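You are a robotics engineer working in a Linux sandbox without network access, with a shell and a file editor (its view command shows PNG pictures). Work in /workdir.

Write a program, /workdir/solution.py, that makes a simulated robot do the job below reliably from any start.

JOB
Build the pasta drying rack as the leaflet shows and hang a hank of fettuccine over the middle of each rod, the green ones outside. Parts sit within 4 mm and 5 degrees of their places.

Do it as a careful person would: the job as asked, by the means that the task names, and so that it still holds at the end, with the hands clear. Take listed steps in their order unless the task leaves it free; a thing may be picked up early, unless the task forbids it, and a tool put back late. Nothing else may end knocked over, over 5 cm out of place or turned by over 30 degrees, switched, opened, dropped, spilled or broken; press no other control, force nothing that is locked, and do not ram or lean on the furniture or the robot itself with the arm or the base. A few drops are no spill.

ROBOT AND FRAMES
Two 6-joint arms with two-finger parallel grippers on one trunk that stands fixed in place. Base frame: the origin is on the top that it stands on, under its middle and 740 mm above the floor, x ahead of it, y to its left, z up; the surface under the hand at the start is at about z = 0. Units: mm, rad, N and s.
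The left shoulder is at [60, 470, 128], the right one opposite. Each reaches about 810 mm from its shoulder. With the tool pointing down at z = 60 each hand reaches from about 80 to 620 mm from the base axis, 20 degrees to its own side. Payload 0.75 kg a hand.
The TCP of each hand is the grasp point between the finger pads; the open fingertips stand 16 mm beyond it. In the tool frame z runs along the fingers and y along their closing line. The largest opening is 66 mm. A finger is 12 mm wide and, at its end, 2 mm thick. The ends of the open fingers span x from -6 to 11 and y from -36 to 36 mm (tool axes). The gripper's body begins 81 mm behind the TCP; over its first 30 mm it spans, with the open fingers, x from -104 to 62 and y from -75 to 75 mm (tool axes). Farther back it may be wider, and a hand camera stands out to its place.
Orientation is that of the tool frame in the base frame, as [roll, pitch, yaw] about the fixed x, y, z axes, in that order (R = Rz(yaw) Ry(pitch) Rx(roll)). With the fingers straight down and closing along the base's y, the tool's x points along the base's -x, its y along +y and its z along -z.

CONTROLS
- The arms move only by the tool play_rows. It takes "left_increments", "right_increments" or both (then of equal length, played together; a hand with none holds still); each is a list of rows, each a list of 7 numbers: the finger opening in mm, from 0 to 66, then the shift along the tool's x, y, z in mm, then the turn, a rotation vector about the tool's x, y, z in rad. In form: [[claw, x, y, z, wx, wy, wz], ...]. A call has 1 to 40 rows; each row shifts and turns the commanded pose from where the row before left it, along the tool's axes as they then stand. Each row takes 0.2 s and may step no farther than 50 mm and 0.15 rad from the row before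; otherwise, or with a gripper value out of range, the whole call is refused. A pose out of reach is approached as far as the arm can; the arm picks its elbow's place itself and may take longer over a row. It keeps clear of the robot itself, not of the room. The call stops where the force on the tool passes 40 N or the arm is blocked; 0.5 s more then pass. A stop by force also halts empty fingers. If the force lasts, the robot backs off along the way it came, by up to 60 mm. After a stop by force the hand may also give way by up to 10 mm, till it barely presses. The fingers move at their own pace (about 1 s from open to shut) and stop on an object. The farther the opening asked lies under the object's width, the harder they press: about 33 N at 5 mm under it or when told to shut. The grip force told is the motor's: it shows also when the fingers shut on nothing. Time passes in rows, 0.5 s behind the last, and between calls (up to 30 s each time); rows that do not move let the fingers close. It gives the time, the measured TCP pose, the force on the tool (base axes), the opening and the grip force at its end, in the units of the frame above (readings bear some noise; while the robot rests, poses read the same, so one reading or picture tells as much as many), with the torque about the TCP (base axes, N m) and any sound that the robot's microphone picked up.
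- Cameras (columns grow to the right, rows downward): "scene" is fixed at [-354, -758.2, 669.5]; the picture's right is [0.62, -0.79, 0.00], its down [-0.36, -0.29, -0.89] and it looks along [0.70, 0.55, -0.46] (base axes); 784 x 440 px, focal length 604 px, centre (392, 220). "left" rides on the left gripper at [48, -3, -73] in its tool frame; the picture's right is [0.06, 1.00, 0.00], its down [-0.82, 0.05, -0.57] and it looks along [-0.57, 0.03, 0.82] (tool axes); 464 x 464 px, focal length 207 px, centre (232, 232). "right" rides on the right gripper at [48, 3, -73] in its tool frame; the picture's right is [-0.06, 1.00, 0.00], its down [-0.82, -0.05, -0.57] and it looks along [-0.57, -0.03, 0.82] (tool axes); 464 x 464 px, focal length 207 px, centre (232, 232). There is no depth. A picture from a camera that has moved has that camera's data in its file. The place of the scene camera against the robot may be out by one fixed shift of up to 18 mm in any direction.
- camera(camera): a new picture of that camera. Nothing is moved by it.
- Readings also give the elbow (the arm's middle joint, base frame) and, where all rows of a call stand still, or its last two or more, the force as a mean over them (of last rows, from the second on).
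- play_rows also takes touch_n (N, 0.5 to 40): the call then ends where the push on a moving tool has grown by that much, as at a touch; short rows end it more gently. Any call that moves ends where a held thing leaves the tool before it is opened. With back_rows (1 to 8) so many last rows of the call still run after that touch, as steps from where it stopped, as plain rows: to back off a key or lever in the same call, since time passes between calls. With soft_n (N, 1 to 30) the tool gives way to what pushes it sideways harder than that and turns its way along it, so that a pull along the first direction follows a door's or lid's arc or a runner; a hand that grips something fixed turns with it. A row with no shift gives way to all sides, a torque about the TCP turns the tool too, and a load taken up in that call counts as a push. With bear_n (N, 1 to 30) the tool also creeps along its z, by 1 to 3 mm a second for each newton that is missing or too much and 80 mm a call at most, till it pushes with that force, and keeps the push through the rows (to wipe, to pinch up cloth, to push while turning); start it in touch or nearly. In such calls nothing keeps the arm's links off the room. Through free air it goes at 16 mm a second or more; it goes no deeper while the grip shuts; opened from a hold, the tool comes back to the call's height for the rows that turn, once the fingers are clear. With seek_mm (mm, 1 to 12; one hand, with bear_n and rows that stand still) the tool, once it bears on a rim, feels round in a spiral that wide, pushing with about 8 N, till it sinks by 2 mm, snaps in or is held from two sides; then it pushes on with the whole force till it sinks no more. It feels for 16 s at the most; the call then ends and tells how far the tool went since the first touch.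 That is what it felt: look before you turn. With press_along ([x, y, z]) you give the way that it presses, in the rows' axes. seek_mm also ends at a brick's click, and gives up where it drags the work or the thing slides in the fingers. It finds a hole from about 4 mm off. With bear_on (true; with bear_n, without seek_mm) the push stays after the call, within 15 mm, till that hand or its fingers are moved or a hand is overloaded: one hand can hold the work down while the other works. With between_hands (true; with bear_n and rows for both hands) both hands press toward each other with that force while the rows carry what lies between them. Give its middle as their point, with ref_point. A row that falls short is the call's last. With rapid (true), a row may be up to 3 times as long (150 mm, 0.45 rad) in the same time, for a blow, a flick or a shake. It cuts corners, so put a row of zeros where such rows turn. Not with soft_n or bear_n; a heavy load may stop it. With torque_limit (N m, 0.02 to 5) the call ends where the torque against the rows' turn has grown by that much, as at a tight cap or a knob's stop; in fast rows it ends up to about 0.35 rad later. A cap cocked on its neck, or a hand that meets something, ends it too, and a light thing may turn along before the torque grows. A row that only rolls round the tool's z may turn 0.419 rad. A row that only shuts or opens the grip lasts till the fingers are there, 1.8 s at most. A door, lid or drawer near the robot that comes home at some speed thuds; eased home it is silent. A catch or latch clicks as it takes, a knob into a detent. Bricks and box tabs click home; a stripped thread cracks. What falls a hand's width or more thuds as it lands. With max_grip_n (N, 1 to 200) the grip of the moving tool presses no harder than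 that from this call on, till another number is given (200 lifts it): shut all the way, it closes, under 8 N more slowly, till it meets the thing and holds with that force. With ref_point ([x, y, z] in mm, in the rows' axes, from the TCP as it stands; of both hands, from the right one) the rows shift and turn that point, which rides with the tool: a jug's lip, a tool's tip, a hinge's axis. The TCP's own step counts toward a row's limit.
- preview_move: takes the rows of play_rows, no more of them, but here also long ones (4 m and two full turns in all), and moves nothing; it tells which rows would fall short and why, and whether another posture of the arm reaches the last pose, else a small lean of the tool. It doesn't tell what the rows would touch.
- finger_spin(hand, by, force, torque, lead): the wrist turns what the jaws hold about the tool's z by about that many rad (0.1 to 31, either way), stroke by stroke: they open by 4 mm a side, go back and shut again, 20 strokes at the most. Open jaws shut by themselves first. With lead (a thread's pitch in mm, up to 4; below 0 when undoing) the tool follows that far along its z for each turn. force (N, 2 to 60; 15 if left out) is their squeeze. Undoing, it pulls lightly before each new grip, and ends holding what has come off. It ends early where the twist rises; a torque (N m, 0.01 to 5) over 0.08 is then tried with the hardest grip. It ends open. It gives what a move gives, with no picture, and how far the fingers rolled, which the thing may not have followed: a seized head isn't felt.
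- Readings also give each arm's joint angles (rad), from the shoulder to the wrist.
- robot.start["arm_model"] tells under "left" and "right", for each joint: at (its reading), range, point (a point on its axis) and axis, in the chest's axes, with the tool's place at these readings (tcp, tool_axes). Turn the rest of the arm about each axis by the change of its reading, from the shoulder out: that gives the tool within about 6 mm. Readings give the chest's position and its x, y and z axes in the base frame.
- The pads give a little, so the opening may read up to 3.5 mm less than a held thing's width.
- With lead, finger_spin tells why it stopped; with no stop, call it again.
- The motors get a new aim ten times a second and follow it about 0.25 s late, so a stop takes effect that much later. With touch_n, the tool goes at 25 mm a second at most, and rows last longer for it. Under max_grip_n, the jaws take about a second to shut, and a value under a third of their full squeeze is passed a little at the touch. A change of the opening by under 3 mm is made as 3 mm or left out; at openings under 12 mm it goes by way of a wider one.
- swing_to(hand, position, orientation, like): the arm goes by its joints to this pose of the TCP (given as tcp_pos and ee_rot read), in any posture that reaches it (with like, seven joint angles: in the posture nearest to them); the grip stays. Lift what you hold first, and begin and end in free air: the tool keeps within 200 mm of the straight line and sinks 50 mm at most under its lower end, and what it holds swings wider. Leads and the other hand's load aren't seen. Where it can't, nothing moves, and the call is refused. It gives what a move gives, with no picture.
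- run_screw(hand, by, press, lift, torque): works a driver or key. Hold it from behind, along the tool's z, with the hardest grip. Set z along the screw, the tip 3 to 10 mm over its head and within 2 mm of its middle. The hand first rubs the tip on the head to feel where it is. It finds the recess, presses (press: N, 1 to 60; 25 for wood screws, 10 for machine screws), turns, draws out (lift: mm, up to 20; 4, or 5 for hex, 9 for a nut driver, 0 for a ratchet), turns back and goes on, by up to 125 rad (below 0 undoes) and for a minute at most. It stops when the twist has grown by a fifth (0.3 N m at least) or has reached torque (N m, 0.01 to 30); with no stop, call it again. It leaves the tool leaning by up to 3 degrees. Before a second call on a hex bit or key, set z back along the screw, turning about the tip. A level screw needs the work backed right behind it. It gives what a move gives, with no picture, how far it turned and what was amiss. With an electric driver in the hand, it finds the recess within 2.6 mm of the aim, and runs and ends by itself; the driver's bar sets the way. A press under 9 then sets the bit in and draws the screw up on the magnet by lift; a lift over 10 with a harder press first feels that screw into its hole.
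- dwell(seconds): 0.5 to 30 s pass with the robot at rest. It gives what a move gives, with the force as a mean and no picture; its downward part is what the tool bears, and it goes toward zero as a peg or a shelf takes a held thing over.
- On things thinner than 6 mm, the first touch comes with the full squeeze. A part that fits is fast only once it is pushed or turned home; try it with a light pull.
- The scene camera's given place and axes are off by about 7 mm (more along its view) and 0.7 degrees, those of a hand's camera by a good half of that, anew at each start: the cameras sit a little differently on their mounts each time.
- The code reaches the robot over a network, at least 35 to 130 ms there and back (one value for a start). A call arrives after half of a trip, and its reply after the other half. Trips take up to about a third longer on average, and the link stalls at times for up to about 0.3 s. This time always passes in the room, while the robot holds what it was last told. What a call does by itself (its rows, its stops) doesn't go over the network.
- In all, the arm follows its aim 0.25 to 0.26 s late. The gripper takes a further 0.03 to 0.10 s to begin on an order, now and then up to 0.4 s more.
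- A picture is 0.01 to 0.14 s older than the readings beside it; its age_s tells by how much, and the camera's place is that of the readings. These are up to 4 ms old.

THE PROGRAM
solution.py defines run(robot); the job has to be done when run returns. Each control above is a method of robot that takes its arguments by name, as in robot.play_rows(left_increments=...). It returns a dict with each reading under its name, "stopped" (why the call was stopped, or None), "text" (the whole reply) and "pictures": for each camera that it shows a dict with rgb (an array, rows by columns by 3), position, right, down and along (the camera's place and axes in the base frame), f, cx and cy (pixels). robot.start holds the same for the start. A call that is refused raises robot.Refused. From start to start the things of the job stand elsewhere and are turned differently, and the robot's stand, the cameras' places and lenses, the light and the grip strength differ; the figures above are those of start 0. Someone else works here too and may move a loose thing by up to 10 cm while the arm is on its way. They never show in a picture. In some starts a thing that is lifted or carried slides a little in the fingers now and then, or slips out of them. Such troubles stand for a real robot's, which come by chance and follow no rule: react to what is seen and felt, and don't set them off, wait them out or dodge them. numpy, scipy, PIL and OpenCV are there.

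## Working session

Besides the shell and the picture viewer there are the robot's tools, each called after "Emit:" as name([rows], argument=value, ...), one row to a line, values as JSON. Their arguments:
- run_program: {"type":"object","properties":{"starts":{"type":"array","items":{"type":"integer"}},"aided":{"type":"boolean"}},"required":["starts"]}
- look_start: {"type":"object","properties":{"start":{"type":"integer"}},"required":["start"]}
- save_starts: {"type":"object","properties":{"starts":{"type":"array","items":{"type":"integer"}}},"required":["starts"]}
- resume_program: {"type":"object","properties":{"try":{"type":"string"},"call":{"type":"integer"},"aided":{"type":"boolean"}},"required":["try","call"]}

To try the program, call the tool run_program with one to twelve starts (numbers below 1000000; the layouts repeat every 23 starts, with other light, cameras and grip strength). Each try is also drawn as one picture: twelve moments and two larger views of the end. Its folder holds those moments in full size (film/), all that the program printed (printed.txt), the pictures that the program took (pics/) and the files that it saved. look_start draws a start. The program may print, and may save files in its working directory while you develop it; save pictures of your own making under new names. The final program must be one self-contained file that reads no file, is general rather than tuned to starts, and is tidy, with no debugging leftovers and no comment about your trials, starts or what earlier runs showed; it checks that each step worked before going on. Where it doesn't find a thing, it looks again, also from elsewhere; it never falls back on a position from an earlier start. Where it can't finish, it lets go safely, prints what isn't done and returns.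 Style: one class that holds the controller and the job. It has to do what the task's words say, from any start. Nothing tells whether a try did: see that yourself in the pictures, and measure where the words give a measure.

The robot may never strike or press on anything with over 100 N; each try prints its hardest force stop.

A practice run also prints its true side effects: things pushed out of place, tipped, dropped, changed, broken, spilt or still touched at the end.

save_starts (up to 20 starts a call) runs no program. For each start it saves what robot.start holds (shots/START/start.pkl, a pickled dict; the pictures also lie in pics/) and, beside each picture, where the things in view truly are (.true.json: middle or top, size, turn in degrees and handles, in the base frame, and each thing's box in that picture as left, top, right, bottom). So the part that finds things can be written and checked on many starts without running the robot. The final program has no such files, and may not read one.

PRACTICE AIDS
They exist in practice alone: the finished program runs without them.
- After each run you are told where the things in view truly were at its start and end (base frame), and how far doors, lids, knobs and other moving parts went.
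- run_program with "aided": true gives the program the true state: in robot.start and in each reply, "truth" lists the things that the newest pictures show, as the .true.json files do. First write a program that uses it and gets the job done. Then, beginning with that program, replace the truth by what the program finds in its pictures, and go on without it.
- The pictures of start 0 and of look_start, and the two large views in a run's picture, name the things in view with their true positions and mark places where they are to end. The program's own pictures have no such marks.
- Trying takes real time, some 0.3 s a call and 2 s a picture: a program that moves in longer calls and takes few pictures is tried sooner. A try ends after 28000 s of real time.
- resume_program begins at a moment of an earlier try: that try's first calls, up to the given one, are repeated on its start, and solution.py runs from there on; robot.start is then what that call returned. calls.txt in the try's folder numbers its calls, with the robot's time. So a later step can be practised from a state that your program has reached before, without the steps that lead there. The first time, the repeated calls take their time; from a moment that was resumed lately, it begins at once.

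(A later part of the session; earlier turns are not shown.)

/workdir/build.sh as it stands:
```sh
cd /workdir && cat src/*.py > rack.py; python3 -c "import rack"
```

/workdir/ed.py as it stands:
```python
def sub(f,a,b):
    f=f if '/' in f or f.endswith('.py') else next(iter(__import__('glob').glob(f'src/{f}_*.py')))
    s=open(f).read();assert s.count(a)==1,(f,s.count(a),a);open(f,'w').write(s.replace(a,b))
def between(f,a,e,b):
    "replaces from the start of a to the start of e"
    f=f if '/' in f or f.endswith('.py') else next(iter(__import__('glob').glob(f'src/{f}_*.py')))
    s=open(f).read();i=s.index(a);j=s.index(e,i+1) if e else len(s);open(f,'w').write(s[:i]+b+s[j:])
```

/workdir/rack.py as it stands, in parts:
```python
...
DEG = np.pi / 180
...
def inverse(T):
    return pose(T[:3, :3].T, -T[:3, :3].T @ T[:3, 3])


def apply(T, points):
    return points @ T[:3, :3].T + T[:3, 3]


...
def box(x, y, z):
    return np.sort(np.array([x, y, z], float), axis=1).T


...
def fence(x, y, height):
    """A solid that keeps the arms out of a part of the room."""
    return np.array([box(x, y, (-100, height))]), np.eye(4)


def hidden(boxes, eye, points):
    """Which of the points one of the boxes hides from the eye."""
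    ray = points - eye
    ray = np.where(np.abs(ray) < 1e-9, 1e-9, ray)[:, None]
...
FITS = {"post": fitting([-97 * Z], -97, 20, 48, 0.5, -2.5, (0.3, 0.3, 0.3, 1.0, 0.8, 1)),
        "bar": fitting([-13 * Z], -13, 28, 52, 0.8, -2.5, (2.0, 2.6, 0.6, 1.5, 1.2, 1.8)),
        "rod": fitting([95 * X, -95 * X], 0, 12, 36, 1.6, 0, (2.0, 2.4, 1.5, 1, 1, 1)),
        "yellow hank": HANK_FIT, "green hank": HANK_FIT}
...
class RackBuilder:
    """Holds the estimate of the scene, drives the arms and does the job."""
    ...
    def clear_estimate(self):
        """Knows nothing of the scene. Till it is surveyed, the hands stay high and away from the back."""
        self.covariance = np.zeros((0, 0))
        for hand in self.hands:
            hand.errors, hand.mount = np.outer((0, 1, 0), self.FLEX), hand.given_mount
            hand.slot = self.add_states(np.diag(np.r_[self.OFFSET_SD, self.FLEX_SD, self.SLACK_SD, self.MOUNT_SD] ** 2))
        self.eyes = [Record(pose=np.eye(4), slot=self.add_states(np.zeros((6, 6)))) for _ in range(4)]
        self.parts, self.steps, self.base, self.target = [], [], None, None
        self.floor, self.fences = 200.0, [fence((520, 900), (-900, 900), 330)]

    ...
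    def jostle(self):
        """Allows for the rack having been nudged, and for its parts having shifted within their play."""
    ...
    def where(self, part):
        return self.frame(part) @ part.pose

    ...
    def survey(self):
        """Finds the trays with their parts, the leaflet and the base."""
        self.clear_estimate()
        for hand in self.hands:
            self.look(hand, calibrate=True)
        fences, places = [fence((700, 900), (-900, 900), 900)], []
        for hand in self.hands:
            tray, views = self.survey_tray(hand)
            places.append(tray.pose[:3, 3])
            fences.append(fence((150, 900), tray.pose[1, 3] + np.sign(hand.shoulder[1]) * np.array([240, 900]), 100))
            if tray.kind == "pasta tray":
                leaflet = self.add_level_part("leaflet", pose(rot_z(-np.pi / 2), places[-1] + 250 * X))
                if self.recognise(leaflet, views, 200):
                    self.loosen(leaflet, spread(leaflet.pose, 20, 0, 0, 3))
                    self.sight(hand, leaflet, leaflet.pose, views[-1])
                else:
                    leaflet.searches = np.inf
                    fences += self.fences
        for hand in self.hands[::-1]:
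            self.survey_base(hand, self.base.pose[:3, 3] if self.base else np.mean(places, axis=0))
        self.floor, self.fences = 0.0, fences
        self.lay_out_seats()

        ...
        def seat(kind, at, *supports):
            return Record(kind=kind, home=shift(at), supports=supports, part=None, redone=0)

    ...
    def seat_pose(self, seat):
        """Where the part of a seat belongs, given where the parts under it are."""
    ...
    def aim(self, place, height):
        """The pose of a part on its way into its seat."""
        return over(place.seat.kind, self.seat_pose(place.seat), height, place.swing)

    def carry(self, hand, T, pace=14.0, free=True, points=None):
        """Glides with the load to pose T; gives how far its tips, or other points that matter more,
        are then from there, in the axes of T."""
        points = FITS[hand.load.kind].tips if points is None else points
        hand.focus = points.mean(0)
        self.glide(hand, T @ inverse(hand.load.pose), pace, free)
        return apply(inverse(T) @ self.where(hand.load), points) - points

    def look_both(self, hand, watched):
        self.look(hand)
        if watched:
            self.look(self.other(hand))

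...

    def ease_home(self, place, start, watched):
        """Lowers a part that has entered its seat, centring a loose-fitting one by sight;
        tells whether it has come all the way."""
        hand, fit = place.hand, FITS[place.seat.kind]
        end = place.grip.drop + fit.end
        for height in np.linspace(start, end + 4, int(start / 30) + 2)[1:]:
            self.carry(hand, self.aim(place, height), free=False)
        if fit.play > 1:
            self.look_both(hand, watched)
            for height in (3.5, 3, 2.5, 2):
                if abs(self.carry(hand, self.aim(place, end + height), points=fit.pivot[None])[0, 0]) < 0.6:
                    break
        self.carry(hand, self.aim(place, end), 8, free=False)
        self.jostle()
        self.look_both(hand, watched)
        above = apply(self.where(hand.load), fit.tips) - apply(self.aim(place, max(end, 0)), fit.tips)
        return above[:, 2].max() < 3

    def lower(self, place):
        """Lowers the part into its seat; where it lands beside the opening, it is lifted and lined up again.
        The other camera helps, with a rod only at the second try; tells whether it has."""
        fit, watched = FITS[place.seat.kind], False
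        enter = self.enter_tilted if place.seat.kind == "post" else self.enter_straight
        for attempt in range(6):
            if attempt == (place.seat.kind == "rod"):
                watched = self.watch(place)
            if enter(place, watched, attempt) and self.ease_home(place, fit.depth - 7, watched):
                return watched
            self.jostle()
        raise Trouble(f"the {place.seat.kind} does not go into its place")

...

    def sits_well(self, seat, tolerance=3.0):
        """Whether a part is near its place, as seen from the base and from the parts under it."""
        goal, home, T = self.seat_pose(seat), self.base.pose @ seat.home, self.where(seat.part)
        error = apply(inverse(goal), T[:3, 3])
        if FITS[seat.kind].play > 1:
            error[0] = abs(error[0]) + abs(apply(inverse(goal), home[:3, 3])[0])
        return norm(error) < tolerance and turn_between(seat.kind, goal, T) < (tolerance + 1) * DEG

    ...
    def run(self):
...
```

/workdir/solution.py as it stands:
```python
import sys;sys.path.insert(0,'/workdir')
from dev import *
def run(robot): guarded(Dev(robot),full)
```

```bash
cd /workdir && cp -r src src_027 && python3 - <<'E'
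from ed import *
sub('a','''    return np.array([box(x, y, (-100, height))]), np.eye(4)

''','''    return np.array([box(x, y, (-100, height))]), np.eye(4)


WALLS = [fence((700, 900), (-900, 900), 900), fence((-900, 900), (635, 900), 900)]

''')
sub('d','''200.0, [fence((520, 900), (-900, 900), 330)]''','''200.0, WALLS + [fence((520, 900), (-900, 900), 330)]''')
sub('e','''fences, places = [fence((700, 900), (-900, 900), 900)], []''','''fences, places = list(WALLS), []''')
between('g','''    def ease_home(''','''    def lower(''','''    def off_middle(self, place):
        """How far along its rod, or along the rack, a held part is from its aim."""
        pivot = apply(self.where(place.hand.load), FITS[place.seat.kind].pivot)
        return abs(apply(inverse(self.seat_pose(place.seat)), pivot)[0])

    def centre(self, place, heights, tolerance):
        """Corrects a loose-fitting part's place along the rack, once at each height at the most."""
        for height in heights:
            self.carry(place.hand, self.aim(place, height), points=FITS[place.seat.kind].pivot[None])
            if self.off_middle(place) < tolerance:
                break

    def ease_home(self, place, start, watched):
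        """Lowers a part that has entered its seat, centring a loose-fitting one by sight;
        tells whether it has come all the way."""
        hand, fit = place.hand, FITS[place.seat.kind]
        end, loose = place.grip.drop + fit.end, fit.play > 1
        for height in np.linspace(start, end + 4, int(start / 30) + 2)[1:]:
            self.carry(hand, self.aim(place, height), free=False)
        if loose:
            self.look_both(hand, watched)
            self.centre(place, end + np.array([3.5, 3, 2.5, 2]), 0.6)
        self.carry(hand, self.aim(place, end), 8, free=False)
        self.jostle()
        self.look_both(hand, watched)
        above = apply(self.where(hand.load), fit.tips) - apply(self.aim(place, max(end, 0)), fit.tips)
        if above[:, 2].max() >= 3:
            return False
        if loose and self.off_middle(place) > 1.2:
            self.centre(place, [end + 0.5] * 4, 0.8)
        return True

''')
sub('g','tolerance=3.0','tolerance=2.6')
sub('g','< (tolerance + 1) * DEG','< max(tolerance, 4) * DEG')
E
sh build.sh; grep -n "def ease_home" -A25 rack.py | tail -8; sed -n 1,60p plan0.py
```

```text
1816-        return True
1817-
1818-    def lower(self, place):
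1819-        """Lowers the part into its seat; where it lands beside the opening, it is lifted and lined up again.
1820-        The other camera helps, with a rod only at the second try; tells whether it has."""
1821-        fit, watched = FITS[place.seat.kind], False
1822-        enter = self.enter_tilted if place.seat.kind == "post" else self.enter_straight
1823-        for attempt in range(6):
import sys,pickle,time,json
from dev import *
class Fake:
    class Refused(Exception): pass
    def __init__(s,n): s.start=pickle.load(open(f'shots/{n}/start.pkl','rb'))
def world(n):
    b=RackBuilder(Fake(n));T={}
    for c in ['scene','left','right']:
        for t in json.load(open(f'shots/{n}/pics/000_{c}.true.json'))['things']: T[(t['name'],tuple(t['centre']))]=t
    for k,t in sorted(T.items()):
        U=pose(rot_z(t['yaw']*DEG)@rot_x(t['tilt']*DEG*(-1 if np.sin(t['yaw']*DEG)<0 else 1)),t['centre'])
        if t['name'] in KIND: b.add_part(KIND[t['name']],U,spread(U,1,1,1,1))
        elif t['name']=='leaflet': b.add_part('leaflet',U@shift((0,-18,0))@pose(rot_x(-30*DEG)),np.eye(6))
    b.base=next(p for p in b.parts if p.kind=='base');b.floor=0;b.fences=[fence((700,900),(-900,900),900)];b.lay_out_seats()
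    return b
def short(p):
    s=p.place;U=s.pose@s.grip.tool
    return f"{s.hand.name[0]}{p.cost:.0f}w{s.grip.width}z{(s.grip.tool@shift(s.grip.depth*Z))[2,3]:.0f}"+(f"s{abs(s.swing[0])/DEG:.0f}/{abs(s.swing[1])/DEG:.0f}" if s.seat and s.swing.any() else '')
if __name__=='__main__':
  for n in map(int,sys.argv[1:]):
    b=world(n);t=time.time();out=[]
    while seats:=b.open_seats():
        try: seat=b.choose_seat(seats)
        except Trouble: out.append('missing');break
        for leg in range(4):
            parts,solids=b.candidates(seat.kind);picks=b.picks(parts)
            plan=b.cheapest(picks,b.places(b.choices(seat.kind),seat,solids))
            if plan: break
            d=b.detour(picks,seat,solids)
            if not d: break
            out.append('via '+short(d)+('S' if d.place.seat else ''));b.reset(d.pick.part,b.seat_pose(d.place.seat) if d.place.seat else d.place.pose,np.eye(6),ground=b.ground_at(d.place.pose))
            if d.place.seat: d.pick.part.lift=FITS[seat.kind].rise
        part=plan.pick.part if plan else parts[0];out.append(short(plan) if plan else 'NONE')
        b.reset(part,b.seat_pose(seat),np.eye(6),ground=b.base);part.seat=seat;seat.part=part
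    print(n,' | '.join(out),'%.0fs'%(time.time()-t),flush=True)
```

```bash
cd /workdir && sed -i 's/b.fences=\[fence((700,900),(-900,900),900)\]/b.fences=list(WALLS)/' plan0.py && (OMP_NUM_THREADS=1 python3 plan0.py 0 1 2 3 4 5 6 7 8 9 10 11 > p1.txt & OMP_NUM_THREADS=1 python3 plan0.py 12 13 14 15 16 17 18 19 20 21 22 > p2.txt; wait); cat p1.txt p2.txt | cut -c1-260
```

```text
0 r0w22z-15 | l0w22z5 | r2w24z3 | r2w47z10 | l1w12z0 | l1w12z0 | l1w12z0 | l4w12z0 | r1w22z30s18/0 | r2w22z40s18/0 | r8w22z40s35/10 | r2w22z40s18/0 12s
1 l0w22z5 | l1w22z30 | r3w24z3 | r3w47z10 | l1w12z0 | l0w12z0 | l0w12z0 | l3w12z0 | r4w22z30s35/10 | r2w22z30s18/0 | r10w50z51s18/0 | r2w22z40s18/0 14s
2 l1w22z-15 | l0w22z5 | r3w47z10 | r1w47z10 | l1w12z0 | l1w12z0 | l2w12z0 | l2w12z0 | r1w22z40 | r2w22z40s18/0 | r3w22z40s18/0 | r2w22z40s18/0 11s
3 r1w22z5 | l0w22z5 | r1w47z10 | r2w47z10 | l1w12z0 | l0w12z0 | l1w12z0 | l2w12z0 | r2w22z30s18/0 | r1w22z30s18/0 | r2w22z40s18/0 | r7w22z40s35/10 11s
4 l0w22z5 | l0w22z5 | r1w47z10 | r1w47z10 | l1w12z0 | l1w12z0 | l1w12z0 | l1w12z0 | r1w22z40 | via r12w50z51 | r1w22z30 | r2w22z40 | r7w22z40s35/10 12s
5 r1w22z10 | l0w22z-20 | r2w24z3 | r3w47z10 | l1w12z0 | l0w12z0 | l0w12z0 | l1w12z0 | r3w22z30s18/0 | r1w22z40s18/0 | r2w22z40s18/0 | r9w22z40s35/10 12s
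6 r1w22z-15 | l1w22z30 | r2w24z3 | r1w47z10 | l1w12z0 | l0w12z0 | l1w12z0 | l1w12z0 | r1w22z30s18/0 | via r13w50z51 | r2w22z30s18/0 | r6w22z30s18/0 | r2w22z40 14s
7 r0w22z5 | l0w22z5 | r1w47z10 | r1w47z10 | l1w12z0 | l1w12z0 | r2w12z0 | l0w12z0 | r1w22z40 | r1w22z40 | r2w22z40 | r2w22z40s18/0 11s
8 r0w22z5 | l0w22z5 | r1w47z10 | r1w47z10 | l1w12z0 | r3w12z0 | r4w12z0 | l1w12z0 | r1w22z30 | r1w22z30s18/0 | r2w22z40s18/0 | r2w22z40s18/0 12s
9 l0w22z5 | l0w22z5 | r3w24z3 | via r3w47z10 | r2w24z3 | l1w12z0 | l1w12z0 | l1w12z0 | l1w12z0 | r5w22z40s35/10 | r2w22z40s18/0 | r12w50z51s18/0 | r2w22z40s18/0 13s
10 l0w22z5 | l1w22z30 | r2w24z3 | r1w47z10 | l1w12z0 | l0w12z0 | l1w12z0 | l1w12z0 | r1w22z30s18/0 | r1w22z40s18/0 | r2w22z40s18/0 | r6w22z30s18/0 12s
11 l0w22z5 | l0w22z5 | r2w47z10 | r2w24z3 | l1w12z0 | l0w12z0 | l0w12z0 | l1w12z0 | r3w22z30s35/10 | r2w22z30s18/0 | r11w50z51s18/0 | r2w22z40s18/0 11s
12 l0w22z-15 | l1w22z30 | r2w24z3 | r1w47z10 | l1w12z0 | l1w12z0 | l1w12z0 | l1w12z0 | r1w22z30 | r2w22z30s18/0 | r2w22z40 | r7w22z40s35/10 12s
13 l0w22z-15 | l0w22z5 | r2w24z3 | r3w24z3 | l1w12z0 | l0w12z0 | l1w12z0 | l1w12z0 | r2w22z30s18/0 | via r15w50z51 | r4w22z40s35/10 | r10w50z51s18/0 | r2w22z40s18/0 14s
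14 l1w22z5 | l1w22z30 | r1w47z10 | r1w47z10 | l1w12z0 | l1w12z0 | l2w12z0 | l2w12z0 | r1w22z30 | r1w22z40 | r2w22z40s18/0 | r2w22z40 10s
15 l0w22z5 | l0w22z-15 | r1w47z10 | r1w47z10 | l1w12z0 | l1w12z0 | l2w12z0 | l2w12z0 | r1w22z30 | r1w22z40 | r4w22z40 | r2w22z40s18/0 10s
16 r1w22z-20 | l1w22z30 | r4w24z3 | r1w47z10 | l1w12z0 | l2w12z0 | l2w12z0 | l2w12z0 | r1w22z40s18/0 | r2w22z40s18/0 | r4w22z40s18/0 | r2w22z40s18/0 10s
17 l0w22z5 | l0w22z5 | r2w24z3 | via r2w47z10 | l1w47z10 | l1w12z0 | l1w12z0 | l2w12z0 | l3w12z0 | r1w22z30s18/0 | r2w22z40s18/0 | r10w50z51s18/0 | r2w22z40s18/0 13s
18 r1w22z-15 | l0w22z5 | r2w24z3 | r2w47z10 | l2w12z0 | l1w12z0 | l1w12z0 | l3w12z0 | r2w22z30s18/0 | r1w22z30s18/0 | r7w22z40s35/10 | r2w22z40s18/0 11s
19 r0w22z-15 | l0w22z5 | r1w47z10 | r1w47z10 | l1w12z0 | l2w12z0 | l2w12z0 | l2w12z0 | r1w22z40 | r1w22z40 | r2w22z40s18/0 | r2w22z40 11s
20 r0w22z5 | r1w22z-20 | r1w47z10 | r1w47z10 | l1w12z0 | r1w12z0 | r3w12z0 | l0w12z0 | r1w22z30 | r1w22z40 | r2w22z40s18/0 | r2w22z40 11s
21 l0w22z5 | l1w22z-20 | r1w47z10 | r1w47z10 | l1w12z0 | l0w12z0 | l0w12z0 | l3w12z0 | r1w22z30s18/0 | r1w22z40s18/0 | r2w22z40 | r3w22z40s18/0 12s
22 l0w22z5 | l1w22z-20 | r2w47z10 | r1w47z10 | l1w12z0 | l0w12z0 | l1w12z0 | l1w12z0 | r1w22z30s18/0 | r2w22z30s18/0 | r2w22z40s18/0 | r7w22z40s35/10 12s
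```

```bash
cd /workdir && cp solution.py solution_dev.py && cat > final.sh <<'E'
cd /workdir && sh build.sh && { cat rack.py; printf '\n\ndef run(robot):\n    RackBuilder(robot).run()\n'; } > solution.py && python3 -c "import solution"
E
sh final.sh; tail -8 solution.py
```

```text
        if not self.steps:
            print("Not done: the parts were not found, and nothing has been built.")
        else:
            print("Not done: " + "; ".join(left) + "." if left else "The rack is built and the pasta hangs on it.")


def run(robot):
    RackBuilder(robot).run()
```

Emit:
run_program(starts=[99,100,101,102,103,104,105,106,107,108,110,112])

```text
start 99: the program ran to its end; ended at 567 s after 397 calls; force stops 0; side effects: none; picture: runs/028_start99/film.png
truly, at the start (base frame, mm): drying rack base middle [325.0, -141.0, 12.0], turned 13.0 degrees; rack post middle [417.0, 165.0, 101.0], turned -90.0 degrees; notched arm middle [343.0, -318.0, 17.0], turned -101.0 degrees; rack post middle [417.0, 70.0, 101.0], turned -90.0 degrees; notched arm middle [331.0, -377.0, 17.0], turned -101.0 degrees; drying rod middle [230.0, 145.0, 22.0], turned -90.0 degrees; spinach fettuccine hank middle [227.0, -447.0, 59.0], turned -101.0 degrees; drying rod middle [273.0, 145.0, 22.0], turned -90.0 degrees; egg fettuccine hank middle [285.0, -458.0, 59.0], turned -101.0 degrees; drying rod middle [316.0, 145.0, 22.0], turned -90.0 degrees; egg fettuccine hank middle [403.0, -480.0, 59.0], turned -101.0 degrees; drying rod middle [359.0, 145.0, 22.0], turned -90.0 degrees; spinach fettuccine hank middle [344.0, -469.0, 59.0], turned -101.0 degrees; rod tray middle [325.0, 145.0, 11.0], turned -90.0 degrees; pasta tray middle [326.0, -405.0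, 12.0], turned -101.0 degrees; leaflet middle [615.0, -472.0, 133.0], turned -92.0 degrees
truly, at the end (base frame, mm): drying rack base middle [325.0, -141.0, 12.0], turned 13.0 degrees; rack post middle [418.0, -120.0, 101.0], turned -77.0 degrees; notched arm middle [418.0, -120.0, 182.0], turned -167.0 degrees; rack post middle [233.0, -162.0, 101.0], turned -77.0 degrees; notched arm middle [233.0, -162.0, 182.0], turned 13.0 degrees; drying rod middle [341.0, -219.0, 189.0], turned -167.0 degrees; spinach fettuccine hank middle [342.0, -219.0, 143.0], turned 13.0 degrees; drying rod middle [317.0, -112.0, 189.0], turned -167.0 degrees; egg fettuccine hank middle [317.0, -112.0, 143.0], turned -167.0 degrees; drying rod middle [307.0, -64.0, 189.0], turned -167.0 degrees; egg fettuccine hank middle [332.0, -170.0, 143.0], turned 13.0 degrees; drying rod middle [333.0, -169.0, 189.0], turned 13.0 degrees; spinach fettuccine hank middle [308.0, -64.0, 143.0], turned -167.0 degrees; pasta tray middle [326.0, -405.0, 12.0], turned -101.0 degrees; leaflet middle [615.0, -472.0, 133.0], turned -92.0 degrees; rod tray middle [325.0, 145.0, 11.0], turned -90.0 degrees
The rack is built and the pasta hangs on it.

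start 100: the program ran to its end; ended at 648 s after 424 calls; force stops 0; side effects: none; picture: runs/028_start100/film.png
truly, at the start (base frame, mm): drying rack base middle [301.0, -181.0, 12.0], turned 169.0 degrees; rack post middle [417.0, 165.0, 101.0], turned -90.0 degrees; notched arm middle [325.0, -347.0, 17.0], turned -90.0 degrees; rack post middle [417.0, 70.0, 101.0], turned -90.0 degrees; notched arm middle [325.0, -407.0, 17.0], turned -90.0 degrees; drying rod middle [230.0, 145.0, 22.0], turned -90.0 degrees; spinach fettuccine hank middle [235.0, -495.0, 59.0], turned -90.0 degrees; drying rod middle [273.0, 145.0, 22.0], turned -90.0 degrees; egg fettuccine hank middle [295.0, -495.0, 59.0], turned -90.0 degrees; drying rod middle [316.0, 145.0, 22.0], turned -90.0 degrees; egg fettuccine hank middle [415.0, -495.0, 59.0], turned -90.0 degrees; drying rod middle [359.0, 145.0, 22.0], turned -90.0 degrees; spinach fettuccine hank middle [355.0, -495.0, 59.0], turned -90.0 degrees; pasta tray middle [325.0, -435.0, 12.0], turned -90.0 degrees; leaflet middle [610.0, -480.0, 133.0], turned -90.0 degrees; rod tray middle [325.0, 145.0, 11.0], turned -90.0 degrees
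truly, at the end (base frame, mm): drying rack base middle [301.0, -182.0, 12.0], turned 168.0 degrees; rack post middle [208.0, -163.0, 101.0], turned -101.0 degrees; notched arm middle [207.0, -163.0, 182.0], turned -11.0 degrees; rack post middle [394.0, -201.0, 101.0], turned 169.0 degrees; notched arm middle [394.0, -201.0, 182.0], turned -11.0 degrees; drying rod middle [293.0, -212.0, 189.0], turned 169.0 degrees; spinach fettuccine hank middle [317.0, -104.0, 143.0], turned -11.0 degrees; drying rod middle [305.0, -152.0, 189.0], turned -11.0 degrees; egg fettuccine hank middle [307.0, -152.0, 143.0], turned 169.0 degrees; drying rod middle [284.0, -261.0, 189.0], turned 169.0 degrees; egg fettuccine hank middle [293.0, -211.0, 143.0], turned -11.0 degrees; drying rod middle [316.0, -104.0, 189.0], turned 169.0 degrees; spinach fettuccine hank middle [285.0, -261.0, 143.0], turned 169.0 degrees; pasta tray middle [325.0, -435.0, 12.0], turned -90.0 degrees; leaflet middle [610.0, -480.0, 133.0], turned -90.0 degrees; rod tray middle [325.0, 145.0, 11.0], turned -90.0 degrees
Trouble: the right arm was stopped: stopped in row 7 (right hand): the held thing left the tool; the commanded pose is now the measured one
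The rack is built and the pasta hangs on it.

start 101: the program ran to its end; ended at 694 s after 455 calls; force stops 0; side effects: none; picture: runs/028_start101/film.png
truly, at the start (base frame, mm): drying rack base middle [371.0, -29.0, 12.0], turned 156.0 degrees; rack post middle [417.0, 265.0, 101.0], turned -90.0 degrees; notched arm middle [325.0, -247.0, 17.0], turned -90.0 degrees; rack post middle [417.0, 170.0, 101.0], turned -90.0 degrees; notched arm middle [369.0, -186.0, 13.0], turned 95.0 degrees; drying rod middle [230.0, 245.0, 22.0], turned -90.0 degrees; spinach fettuccine hank middle [235.0, -395.0, 59.0], turned -90.0 degrees; drying rod middle [273.0, 245.0, 22.0], turned -90.0 degrees; egg fettuccine hank middle [295.0, -395.0, 59.0], turned -90.0 degrees; drying rod middle [316.0, 245.0, 22.0], turned -90.0 degrees; egg fettuccine hank middle [415.0, -395.0, 59.0], turned -90.0 degrees; drying rod middle [359.0, 245.0, 22.0], turned -90.0 degrees; spinach fettuccine hank middle [355.0, -395.0, 59.0], turned -90.0 degrees; rod tray middle [325.0, 245.0, 11.0], turned -90.0 degrees; pasta tray middle [325.0, -335.0, 12.0], turned -90.0 degrees; leaflet middle [610.0, -380.0, 133.0], turned -90.0 degrees
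truly, at the end (base frame, mm): drying rack base middle [371.0, -27.0, 12.0], turned 157.0 degrees; rack post middle [284.0, 10.0, 101.0], turned -113.0 degrees; notched arm middle [458.0, -65.0, 182.0], turned 157.0 degrees; rack post middle [458.0, -65.0, 101.0], turned -24.0 degrees; notched arm middle [284.0, 10.0, 182.0], turned -23.0 degrees; drying rod middle [385.0, 0.0, 189.0], turned 157.0 degrees; spinach fettuccine hank middle [402.0, 46.0, 143.0], turned 157.0 degrees; drying rod middle [360.0, -55.0, 189.0], turned 157.0 degrees; egg fettuccine hank middle [385.0, -1.0, 143.0], turned 157.0 degrees; drying rod middle [402.0, 46.0, 189.0], turned 157.0 degrees; egg fettuccine hank middle [360.0, -55.0, 143.0], turned 157.0 degrees; drying rod middle [340.0, -101.0, 189.0], turned 157.0 degrees; spinach fettuccine hank middle [341.0, -101.0, 143.0], turned 157.0 degrees; pasta tray middle [325.0, -335.0, 12.0], turned -90.0 degrees; rod tray middle [324.0, 245.0, 11.0], turned -90.0 degrees; leaflet middle [610.0, -380.0, 133.0], turned -90.0 degrees
The rack is built and the pasta hangs on it.

start 102: the program ran to its end; ended at 691 s after 505 calls; force stops 0; side effects: none; picture: runs/028_start102/film.png
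truly, at the start (base frame, mm): drying rack base middle [298.0, -56.0, 12.0], turned -1.0 degrees; rack post middle [417.0, 265.0, 101.0], turned -90.0 degrees; notched arm middle [324.0, -251.0, 17.0], turned -92.0 degrees; rack post middle [417.0, 170.0, 101.0], turned -90.0 degrees; notched arm middle [322.0, -311.0, 17.0], turned -92.0 degrees; drying rod middle [230.0, 245.0, 22.0], turned -90.0 degrees; spinach fettuccine hank middle [229.0, -396.0, 59.0], turned -92.0 degrees; drying rod middle [273.0, 245.0, 22.0], turned -90.0 degrees; egg fettuccine hank middle [289.0, -398.0, 59.0], turned -92.0 degrees; drying rod middle [316.0, 245.0, 22.0], turned -90.0 degrees; egg fettuccine hank middle [409.0, -402.0, 59.0], turned -92.0 degrees; drying rod middle [359.0, 245.0, 22.0], turned -90.0 degrees; spinach fettuccine hank middle [349.0, -400.0, 59.0], turned -92.0 degrees; rod tray middle [325.0, 245.0, 11.0], turned -90.0 degrees; pasta tray middle [321.0, -339.0, 12.0], turned -92.0 degrees; leaflet middle [610.0, -380.0, 133.0], turned -90.0 degrees
truly, at the end (base frame, mm): drying rack base middle [299.0, -57.0, 12.0], turned -1.0 degrees; rack post middle [393.0, -59.0, 101.0], turned -91.0 degrees; notched arm middle [204.0, -54.0, 182.0], turned 179.0 degrees; rack post middle [204.0, -54.0, 101.0], turned -91.0 degrees; notched arm middle [393.0, -59.0, 182.0], turned -1.0 degrees; drying rod middle [300.0, 23.0, 189.0], turned 179.0 degrees; spinach fettuccine hank middle [297.0, -137.0, 143.0], turned 179.0 degrees; drying rod middle [299.0, -87.0, 189.0], turned 179.0 degrees; egg fettuccine hank middle [298.0, -87.0, 143.0], turned 179.0 degrees; drying rod middle [299.0, -26.0, 189.0], turned 179.0 degrees; egg fettuccine hank middle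 [299.0, -26.0, 143.0], turned -1.0 degrees; drying rod middle [298.0, -137.0, 189.0], turned 179.0 degrees; spinach fettuccine hank middle [299.0, 23.0, 143.0], turned -1.0 degrees; pasta tray middle [321.0, -339.0, 12.0], turned -92.0 degrees; rod tray middle [324.0, 245.0, 11.0], turned -90.0 degrees; leaflet middle [610.0, -380.0, 133.0], turned -90.0 degrees
Trouble: the rod is not where it was
The rack is built and the pasta hangs on it.

start 103: the program ran to its end; ended at 588 s after 398 calls; force stops 0; side effects: none; picture: runs/028_start103/film.png
truly, at the start (base frame, mm): drying rack base middle [276.0, -26.0, 12.0], turned -26.0 degrees; rack post middle [417.0, 265.0, 101.0], turned -90.0 degrees; notched arm middle [331.0, -220.0, 17.0], turned -92.0 degrees; rack post middle [417.0, 170.0, 101.0], turned -90.0 degrees; notched arm middle [329.0, -280.0, 17.0], turned -92.0 degrees; drying rod middle [230.0, 245.0, 22.0], turned -90.0 degrees; spinach fettuccine hank middle [236.0, -365.0, 59.0], turned -92.0 degrees; drying rod middle [273.0, 245.0, 22.0], turned -90.0 degrees; egg fettuccine hank middle [292.0, -328.0, 59.0], turned -169.0 degrees; drying rod middle [316.0, 245.0, 22.0], turned -90.0 degrees; egg fettuccine hank middle [416.0, -371.0, 59.0], turned -92.0 degrees; drying rod middle [359.0, 245.0, 22.0], turned -90.0 degrees; spinach fettuccine hank middle [356.0, -369.0, 59.0], turned -92.0 degrees; rod tray middle [325.0, 245.0, 11.0], turned -90.0 degrees; pasta tray middle [328.0, -308.0, 12.0], turned -92.0 degrees; leaflet middle [610.0, -383.0, 133.0], turned -90.0 degrees
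truly, at the end (base frame, mm): drying rack base middle [276.0, -25.0, 12.0], turned -26.0 degrees; rack post middle [360.0, -67.0, 101.0], turned -116.0 degrees; notched arm middle [360.0, -67.0, 182.0], turned 154.0 degrees; rack post middle [191.0, 17.0, 101.0], turned -116.0 degrees; notched arm middle [190.0, 17.0, 182.0], turned 154.0 degrees; drying rod middle [289.0, 2.0, 189.0], turned -26.0 degrees; spinach fettuccine hank middle [239.0, -96.0, 143.0], turned 154.0 degrees; drying rod middle [310.0, 47.0, 189.0], turned -26.0 degrees; egg fettuccine hank middle [289.0, 2.0, 143.0], turned -26.0 degrees; drying rod middle [239.0, -96.0, 189.0], turned 154.0 degrees; egg fettuccine hank middle [261.0, -53.0, 143.0], turned -26.0 degrees; drying rod middle [262.0, -52.0, 189.0], turned 154.0 degrees; spinach fettuccine hank middle [310.0, 47.0, 143.0], turned -26.0 degrees; pasta tray middle [328.0, -308.0, 12.0], turned -92.0 degrees; rod tray middle [325.0, 245.0, 11.0], turned -90.0 degrees; leaflet middle [610.0, -383.0, 133.0], turned -90.0 degrees
The rack is built and the pasta hangs on it.

start 104: the program ran to its end; ended at 628 s after 422 calls; force stops 0; side effects: none; picture: runs/028_start104/film.png
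truly, at the start (base frame, mm): drying rack base middle [249.0, -47.0, 12.0], turned 20.0 degrees; rack post middle [417.0, 265.0, 101.0], turned -90.0 degrees; notched arm middle [332.0, -231.0, 17.0], turned -95.0 degrees; rack post middle [417.0, 170.0, 101.0], turned -90.0 degrees; notched arm middle [327.0, -291.0, 17.0], turned -95.0 degrees; drying rod middle [230.0, 245.0, 22.0], turned -90.0 degrees; spinach fettuccine hank middle [230.0, -371.0, 59.0], turned -95.0 degrees; drying rod middle [273.0, 245.0, 22.0], turned -90.0 degrees; egg fettuccine hank middle [289.0, -376.0, 59.0], turned -95.0 degrees; drying rod middle [316.0, 245.0, 22.0], turned -90.0 degrees; egg fettuccine hank middle [409.0, -387.0, 59.0], turned -95.0 degrees; drying rod middle [359.0, 245.0, 22.0], turned -90.0 degrees; spinach fettuccine hank middle [349.0, -381.0, 59.0], turned -95.0 degrees; pasta tray middle [324.0, -319.0, 12.0], turned -95.0 degrees; rod tray middle [325.0, 245.0, 11.0], turned -90.0 degrees; leaflet middle [613.0, -282.0, 133.0], turned -92.0 degrees
truly, at the end (base frame, mm): drying rack base middle [248.0, -46.0, 12.0], turned 19.0 degrees; rack post middle [338.0, -15.0, 101.0], turned -70.0 degrees; notched arm middle [159.0, -78.0, 182.0], turned -161.0 degrees; rack post middle [159.0, -78.0, 101.0], turned 109.0 degrees; notched arm middle [338.0, -15.0, 182.0], turned 20.0 degrees; drying rod middle [239.0, -18.0, 189.0], turned 19.0 degrees; spinach fettuccine hank middle [222.0, 29.0, 143.0], turned 19.0 degrees; drying rod middle [259.0, -75.0, 189.0], turned 19.0 degrees; egg fettuccine hank middle [239.0, -17.0, 143.0], turned -161.0 degrees; drying rod middle [224.0, 30.0, 189.0], turned -161.0 degrees; egg fettuccine hank middle [260.0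, -75.0, 143.0], turned 19.0 degrees; drying rod middle [275.0, -122.0, 189.0], turned -161.0 degrees; spinach fettuccine hank middle [275.0, -122.0, 143.0], turned 19.0 degrees; pasta tray middle [324.0, -319.0, 12.0], turned -95.0 degrees; rod tray middle [324.0, 245.0, 11.0], turned -90.0 degrees; leaflet middle [613.0, -282.0, 133.0], turned -92.0 degrees
Trouble: the post is not where it was
The rack is built and the pasta hangs on it.

start 105: the program ran to its end; ended at 765 s after 499 calls; force stops 0; side effects: none; picture: runs/028_start105/film.png
truly, at the start (base frame, mm): drying rack base middle [367.0, -35.0, 12.0], turned -16.0 degrees; rack post middle [415.0, 278.0, 101.0], turned -85.0 degrees; notched arm middle [325.0, -247.0, 17.0], turned -90.0 degrees; rack post middle [423.0, 183.0, 101.0], turned -85.0 degrees; notched arm middle [325.0, -307.0, 17.0], turned -90.0 degrees; drying rod middle [230.0, 242.0, 22.0], turned -85.0 degrees; spinach fettuccine hank middle [235.0, -395.0, 59.0], turned -90.0 degrees; drying rod middle [273.0, 245.0, 22.0], turned -85.0 degrees; egg fettuccine hank middle [295.0, -395.0, 59.0], turned -90.0 degrees; drying rod middle [316.0, 249.0, 22.0], turned -85.0 degrees; egg fettuccine hank middle [493.0, -396.0, 39.0], turned -90.0 degrees; drying rod middle [359.0, 253.0, 22.0], turned -85.0 degrees; spinach fettuccine hank middle [355.0, -395.0, 59.0], turned -90.0 degrees; pasta tray middle [325.0, -335.0, 12.0], turned -90.0 degrees; leaflet middle [610.0, -380.0, 133.0], turned -90.0 degrees; rod tray middle [325.0, 250.0, 11.0], turned -85.0 degrees
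truly, at the end (base frame, mm): drying rack base middle [367.0, -35.0, 12.0], turned -16.0 degrees; rack post middle [276.0, -9.0, 101.0], turned -107.0 degrees; notched arm middle [276.0, -9.0, 182.0], turned 163.0 degrees; rack post middle [459.0, -61.0, 101.0], turned -16.0 degrees; notched arm middle [459.0, -61.0, 182.0], turned 163.0 degrees; drying rod middle [357.0, -63.0, 189.0], turned 164.0 degrees; spinach fettuccine hank middle [391.0, 42.0, 143.0], turned 164.0 degrees; drying rod middle [377.0, -6.0, 189.0], turned -16.0 degrees; egg fettuccine hank middle [358.0, -63.0, 143.0], turned -16.0 degrees; drying rod middle [393.0, 41.0, 189.0], turned -16.0 degrees; egg fettuccine hank middle [376.0, -6.0, 143.0], turned 164.0 degrees; drying rod middle [345.0, -111.0, 189.0], turned 164.0 degrees; spinach fettuccine hank middle [345.0, -111.0, 143.0], turned -16.0 degrees; pasta tray middle [325.0, -335.0, 12.0], turned -90.0 degrees; rod tray middle [325.0, 250.0, 11.0], turned -85.0 degrees; leaflet middle [610.0, -380.0, 133.0], turned -90.0 degrees
Trouble: the pictures of the rod tray do not agree
Trouble: the green hank is not where it was
The rack is built and the pasta hangs on it.

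start 106: the program ran to its end; ended at 690 s after 493 calls; force stops 0; side effects: none; picture: runs/028_start106/film.png
truly, at the start (base frame, mm): drying rack base middle [281.0, -48.0, 12.0], turned 95.0 degrees; rack post middle [417.0, 265.0, 101.0], turned -90.0 degrees; notched arm middle [325.0, -247.0, 17.0], turned -90.0 degrees; rack post middle [417.0, 170.0, 101.0], turned -90.0 degrees; notched arm middle [325.0, -307.0, 17.0], turned -90.0 degrees; drying rod middle [230.0, 245.0, 22.0], turned -90.0 degrees; spinach fettuccine hank middle [235.0, -395.0, 59.0], turned -90.0 degrees; drying rod middle [273.0, 245.0, 22.0], turned -90.0 degrees; egg fettuccine hank middle [295.0, -395.0, 59.0], turned -90.0 degrees; drying rod middle [316.0, 245.0, 22.0], turned -90.0 degrees; egg fettuccine hank middle [415.0, -395.0, 59.0], turned -90.0 degrees; drying rod middle [359.0, 245.0, 22.0], turned -90.0 degrees; spinach fettuccine hank middle [355.0, -395.0, 59.0], turned -90.0 degrees; rod tray middle [325.0, 245.0, 11.0], turned -90.0 degrees; pasta tray middle [325.0, -335.0, 12.0], turned -90.0 degrees; leaflet middle [613.0, -373.0, 133.0], turned -91.0 degrees
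truly, at the end (base frame, mm): drying rack base middle [281.0, -48.0, 12.0], turned 95.0 degrees; rack post middle [290.0, -143.0, 101.0], turned -85.0 degrees; notched arm middle [290.0, -143.0, 182.0], turned -85.0 degrees; rack post middle [272.0, 46.0, 101.0], turned -85.0 degrees; notched arm middle [272.0, 46.0, 182.0], turned 95.0 degrees; drying rod middle [361.0, -43.0, 189.0], turned 95.0 degrees; spinach fettuccine hank middle [202.0, -56.0, 143.0], turned 95.0 degrees; drying rod middle [202.0, -57.0, 189.0], turned 95.0 degrees; egg fettuccine hank middle [312.0, -47.0, 143.0], turned -85.0 degrees; drying rod middle [311.0, -46.0, 189.0], turned 95.0 degrees; egg fettuccine hank middle [252.0, -51.0, 143.0], turned 95.0 degrees; drying rod middle [252.0, -52.0, 189.0], turned 95.0 degrees; spinach fettuccine hank middle [361.0, -42.0, 143.0], turned -85.0 degrees; pasta tray middle [325.0, -335.0, 12.0], turned -90.0 degrees; rod tray middle [325.0, 245.0, 11.0], turned -90.0 degrees; leaflet middle [613.0, -373.0, 133.0], turned -91.0 degrees
The rack is built and the pasta hangs on it.

start 107: the program ran to its end; ended at 713 s after 479 calls; force stops 0; side effects: none; picture: runs/028_start107/film.png
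truly, at the start (base frame, mm): drying rack base middle [253.0, -43.0, 12.0], turned -96.0 degrees; rack post middle [422.0, 266.0, 101.0], turned -91.0 degrees; notched arm middle [326.0, -237.0, 17.0], turned -90.0 degrees; rack post middle [421.0, 171.0, 101.0], turned -91.0 degrees; notched arm middle [326.0, -297.0, 17.0], turned -90.0 degrees; drying rod middle [235.0, 249.0, 22.0], turned -91.0 degrees; spinach fettuccine hank middle [236.0, -385.0, 59.0], turned -90.0 degrees; drying rod middle [278.0, 248.0, 22.0], turned -91.0 degrees; egg fettuccine hank middle [296.0, -385.0, 59.0], turned -90.0 degrees; drying rod middle [321.0, 248.0, 22.0], turned -91.0 degrees; egg fettuccine hank middle [416.0, -385.0, 59.0], turned -90.0 degrees; drying rod middle [364.0, 247.0, 22.0], turned -91.0 degrees; spinach fettuccine hank middle [356.0, -385.0, 59.0], turned -90.0 degrees; pasta tray middle [326.0, -325.0, 12.0], turned -90.0 degrees; rod tray middle [330.0, 248.0, 11.0], turned -91.0 degrees; leaflet middle [614.0, -429.0, 133.0], turned -88.0 degrees
truly, at the end (base frame, mm): drying rack base middle [253.0, -43.0, 12.0], turned -96.0 degrees; rack post middle [243.0, -137.0, 101.0], turned -96.0 degrees; notched arm middle [243.0, -137.0, 182.0], turned 84.0 degrees; rack post middle [264.0, 51.0, 101.0], turned -96.0 degrees; notched arm middle [264.0, 51.0, 182.0], turned 85.0 degrees; drying rod middle [333.0, -52.0, 189.0], turned 84.0 degrees; spinach fettuccine hank middle [333.0, -53.0, 143.0], turned -96.0 degrees; drying rod middle [174.0, -37.0, 189.0], turned 84.0 degrees; egg fettuccine hank middle [224.0, -41.0, 143.0], turned 84.0 degrees; drying rod middle [283.0, -47.0, 189.0], turned 84.0 degrees; egg fettuccine hank middle [283.0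, -47.0, 143.0], turned 84.0 degrees; drying rod middle [224.0, -40.0, 189.0], turned 84.0 degrees; spinach fettuccine hank middle [174.0, -35.0, 143.0], turned -96.0 degrees; pasta tray middle [326.0, -325.0, 12.0], turned -90.0 degrees; rod tray middle [330.0, 247.0, 11.0], turned -91.0 degrees; leaflet middle [614.0, -429.0, 133.0], turned -88.0 degrees
Trouble: the right arm was stopped: stopped in row 7 (right hand): the held thing left the tool; the commanded pose is now the measured one
The rack is built and the pasta hangs on it.

start 108: the program ran to its end; ended at 684 s after 475 calls; force stops 0; side effects: none; picture: runs/028_start108/film.png
truly, at the start (base frame, mm): drying rack base middle [394.0, -52.0, 12.0], turned -75.0 degrees; rack post middle [417.0, 265.0, 101.0], turned -90.0 degrees; notched arm middle [327.0, -251.0, 17.0], turned -91.0 degrees; rack post middle [417.0, 170.0, 101.0], turned -90.0 degrees; notched arm middle [326.0, -311.0, 17.0], turned -91.0 degrees; drying rod middle [230.0, 245.0, 22.0], turned -90.0 degrees; spinach fettuccine hank middle [235.0, -398.0, 59.0], turned -91.0 degrees; drying rod middle [273.0, 245.0, 22.0], turned -90.0 degrees; egg fettuccine hank middle [295.0, -398.0, 59.0], turned -91.0 degrees; drying rod middle [316.0, 245.0, 22.0], turned -90.0 degrees; egg fettuccine hank middle [415.0, -400.0, 59.0], turned -91.0 degrees; drying rod middle [359.0, 245.0, 22.0], turned -90.0 degrees; spinach fettuccine hank middle [355.0, -399.0, 59.0], turned -91.0 degrees; leaflet middle [614.0, -384.0, 133.0], turned -90.0 degrees; pasta tray middle [326.0, -339.0, 12.0], turned -91.0 degrees; rod tray middle [325.0, 245.0, 11.0], turned -90.0 degrees
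truly, at the end (base frame, mm): drying rack base middle [394.0, -52.0, 12.0], turned -75.0 degrees; rack post middle [369.0, 40.0, 101.0], turned 15.0 degrees; notched arm middle [369.0, 40.0, 182.0], turned -75.0 degrees; rack post middle [419.0, -143.0, 101.0], turned -75.0 degrees; notched arm middle [419.0, -143.0, 182.0], turned 107.0 degrees; drying rod middle [471.0, -29.0, 189.0], turned 105.0 degrees; spinach fettuccine hank middle [317.0, -74.0, 143.0], turned 105.0 degrees; drying rod middle [317.0, -75.0, 189.0], turned -75.0 degrees; egg fettuccine hank middle [423.0, -44.0, 143.0], turned -75.0 degrees; drying rod middle [423.0, -46.0, 189.0], turned 105.0 degrees; egg fettuccine hank middle [365.0, -59.0, 143.0], turned -75.0 degrees; drying rod middle [364.0, -59.0, 189.0], turned -75.0 degrees; spinach fettuccine hank middle [472.0, -32.0, 143.0], turned -75.0 degrees; pasta tray middle [326.0, -339.0, 12.0], turned -91.0 degrees; rod tray middle [325.0, 245.0, 11.0], turned -90.0 degrees; leaflet middle [614.0, -384.0, 133.0], turned -90.0 degrees
The rack is built and the pasta hangs on it.

start 110: the program ran to its end; ended at 684 s after 431 calls; force stops 0; side effects: none; picture: runs/028_start110/film.png
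truly, at the start (base frame, mm): drying rack base middle [333.0, -105.0, 12.0], turned 138.0 degrees; rack post middle [417.0, 215.0, 101.0], turned -90.0 degrees; notched arm middle [323.0, -316.0, 17.0], turned -92.0 degrees; rack post middle [417.0, 120.0, 101.0], turned -90.0 degrees; notched arm middle [320.0, -376.0, 17.0], turned -92.0 degrees; drying rod middle [230.0, 195.0, 22.0], turned -90.0 degrees; spinach fettuccine hank middle [227.0, -460.0, 59.0], turned -92.0 degrees; drying rod middle [273.0, 195.0, 22.0], turned -90.0 degrees; egg fettuccine hank middle [287.0, -463.0, 59.0], turned -92.0 degrees; drying rod middle [316.0, 195.0, 22.0], turned -90.0 degrees; egg fettuccine hank middle [407.0, -467.0, 59.0], turned -92.0 degrees; drying rod middle [359.0, 195.0, 22.0], turned -90.0 degrees; spinach fettuccine hank middle [347.0, -465.0, 59.0], turned -92.0 degrees; pasta tray middle [319.0, -404.0, 12.0], turned -92.0 degrees; leaflet middle [617.0, -414.0, 133.0], turned -90.0 degrees; rod tray middle [325.0, 195.0, 11.0], turned -90.0 degrees
truly, at the end (base frame, mm): drying rack base middle [333.0, -106.0, 12.0], turned 138.0 degrees; rack post middle [263.0, -42.0, 101.0], turned -132.0 degrees; notched arm middle [263.0, -43.0, 182.0], turned 138.0 degrees; rack post middle [404.0, -169.0, 101.0], turned 138.0 degrees; notched arm middle [404.0, -169.0, 182.0], turned -42.0 degrees; drying rod middle [315.0, -129.0, 189.0], turned 138.0 degrees; spinach fettuccine hank middle [280.0, -165.0, 143.0], turned -42.0 degrees; drying rod middle [386.0, -46.0, 189.0], turned -42.0 degrees; egg fettuccine hank middle [314.0, -128.0, 143.0], turned -42.0 degrees; drying rod middle [281.0, -166.0, 189.0], turned 138.0 degrees; egg fettuccine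 hank middle [354.0, -84.0, 143.0], turned 138.0 degrees; drying rod middle [355.0, -84.0, 189.0], turned 138.0 degrees; spinach fettuccine hank middle [387.0, -46.0, 143.0], turned -42.0 degrees; pasta tray middle [319.0, -404.0, 12.0], turned -92.0 degrees; rod tray middle [325.0, 195.0, 11.0], turned -90.0 degrees; leaflet middle [617.0, -414.0, 133.0], turned -90.0 degrees
Trouble: the right arm was stopped: stopped in row 7 (right hand): the held thing left the tool; the commanded pose is now the measured one
The rack is built and the pasta hangs on it.

start 112: the program ran to its end; ended at 754 s after 514 calls; force stops 0; side effects: none; picture: runs/028_start112/film.png
truly, at the start (base frame, mm): drying rack base middle [293.0, -132.0, 12.0], turned 17.0 degrees; rack post middle [417.0, 165.0, 101.0], turned -90.0 degrees; notched arm middle [339.0, -337.0, 17.0], turned -94.0 degrees; rack post middle [417.0, 70.0, 101.0], turned -90.0 degrees; notched arm middle [335.0, -397.0, 17.0], turned -94.0 degrees; drying rod middle [230.0, 145.0, 22.0], turned -90.0 degrees; spinach fettuccine hank middle [239.0, -478.0, 59.0], turned -94.0 degrees; drying rod middle [273.0, 145.0, 22.0], turned -90.0 degrees; egg fettuccine hank middle [298.0, -483.0, 59.0], turned -94.0 degrees; drying rod middle [316.0, 145.0, 22.0], turned -90.0 degrees; egg fettuccine hank middle [418.0, -491.0, 59.0], turned -94.0 degrees; drying rod middle [359.0, 145.0, 22.0], turned -90.0 degrees; spinach fettuccine hank middle [358.0, -487.0, 59.0], turned -94.0 degrees; pasta tray middle [333.0, -425.0, 12.0], turned -94.0 degrees; leaflet middle [613.0, -468.0, 133.0], turned -89.0 degrees; rod tray middle [325.0, 145.0, 11.0], turned -90.0 degrees
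truly, at the end (base frame, mm): drying rack base middle [293.0, -132.0, 12.0], turned 17.0 degrees; rack post middle [384.0, -104.0, 101.0], turned -73.0 degrees; notched arm middle [384.0, -104.0, 182.0], turned 18.0 degrees; rack post middle [202.0, -159.0, 101.0], turned -73.0 degrees; notched arm middle [202.0, -159.0, 182.0], turned 17.0 degrees; drying rod middle [270.0, -55.0, 189.0], turned -163.0 degrees; spinach fettuccine hank middle [271.0, -55.0, 143.0], turned -163.0 degrees; drying rod middle [317.0, -208.0, 189.0], turned -163.0 degrees; egg fettuccine hank middle [285.0, -103.0, 143.0], turned 17.0 degrees; drying rod middle [303.0, -160.0, 189.0], turned 17.0 degrees; egg fettuccine hank middle [301.0, -161.0, 143.0], turned 17.0 degrees; drying rod middle [285.0, -103.0, 189.0], turned -163.0 degrees; spinach fettuccine hank middle [317.0, -207.0, 143.0], turned 17.0 degrees; pasta tray middle [333.0, -425.0, 12.0], turned -94.0 degrees; leaflet middle [613.0, -468.0, 133.0], turned -89.0 degrees; rod tray middle [326.0, 145.0, 11.0], turned -90.0 degrees
Trouble: a post is not to be seen
Trouble: a post is not to be seen
Trouble: a rod is not to be seen
Trouble: the base is not where it was
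The rack is built and the pasta hangs on it.
```

```bash
cd /workdir; ls runs/028_start100; cat runs/028_start100/printed.txt; for s in 100 107 110; do echo == $s; grep -v "s play_rows$\|s camera$" runs/028_start$s/calls.txt; done; ls runs/028_start100/pics | head -8; cat runs/028_start100/pics/001*.json
```

```text
calls.txt
film
film.png
pics
printed.txt
solution.py
Trouble: the right arm was stopped: stopped in row 7 (right hand): the held thing left the tool; the commanded pose is now the measured one
The rack is built and the pasta hangs on it.
== 100
372 547.8 s dwell
== 107
394 572.7 s dwell
== 110
115 210.2 s dwell
000_left.json
000_left.png
000_right.json
000_right.png
000_scene.json
000_scene.png
001_left.json
001_left.png
{"position": [350.0, 466.8, 341.6], "right": [-0.0583, 0.9983, 0.0019], "down": [0.8254, 0.0472, 0.5626], "along": [0.5615, 0.0344, -0.8268], "f": 207.2, "cx": 232.0, "cy": 232.0, "age_s": 0.048}
```

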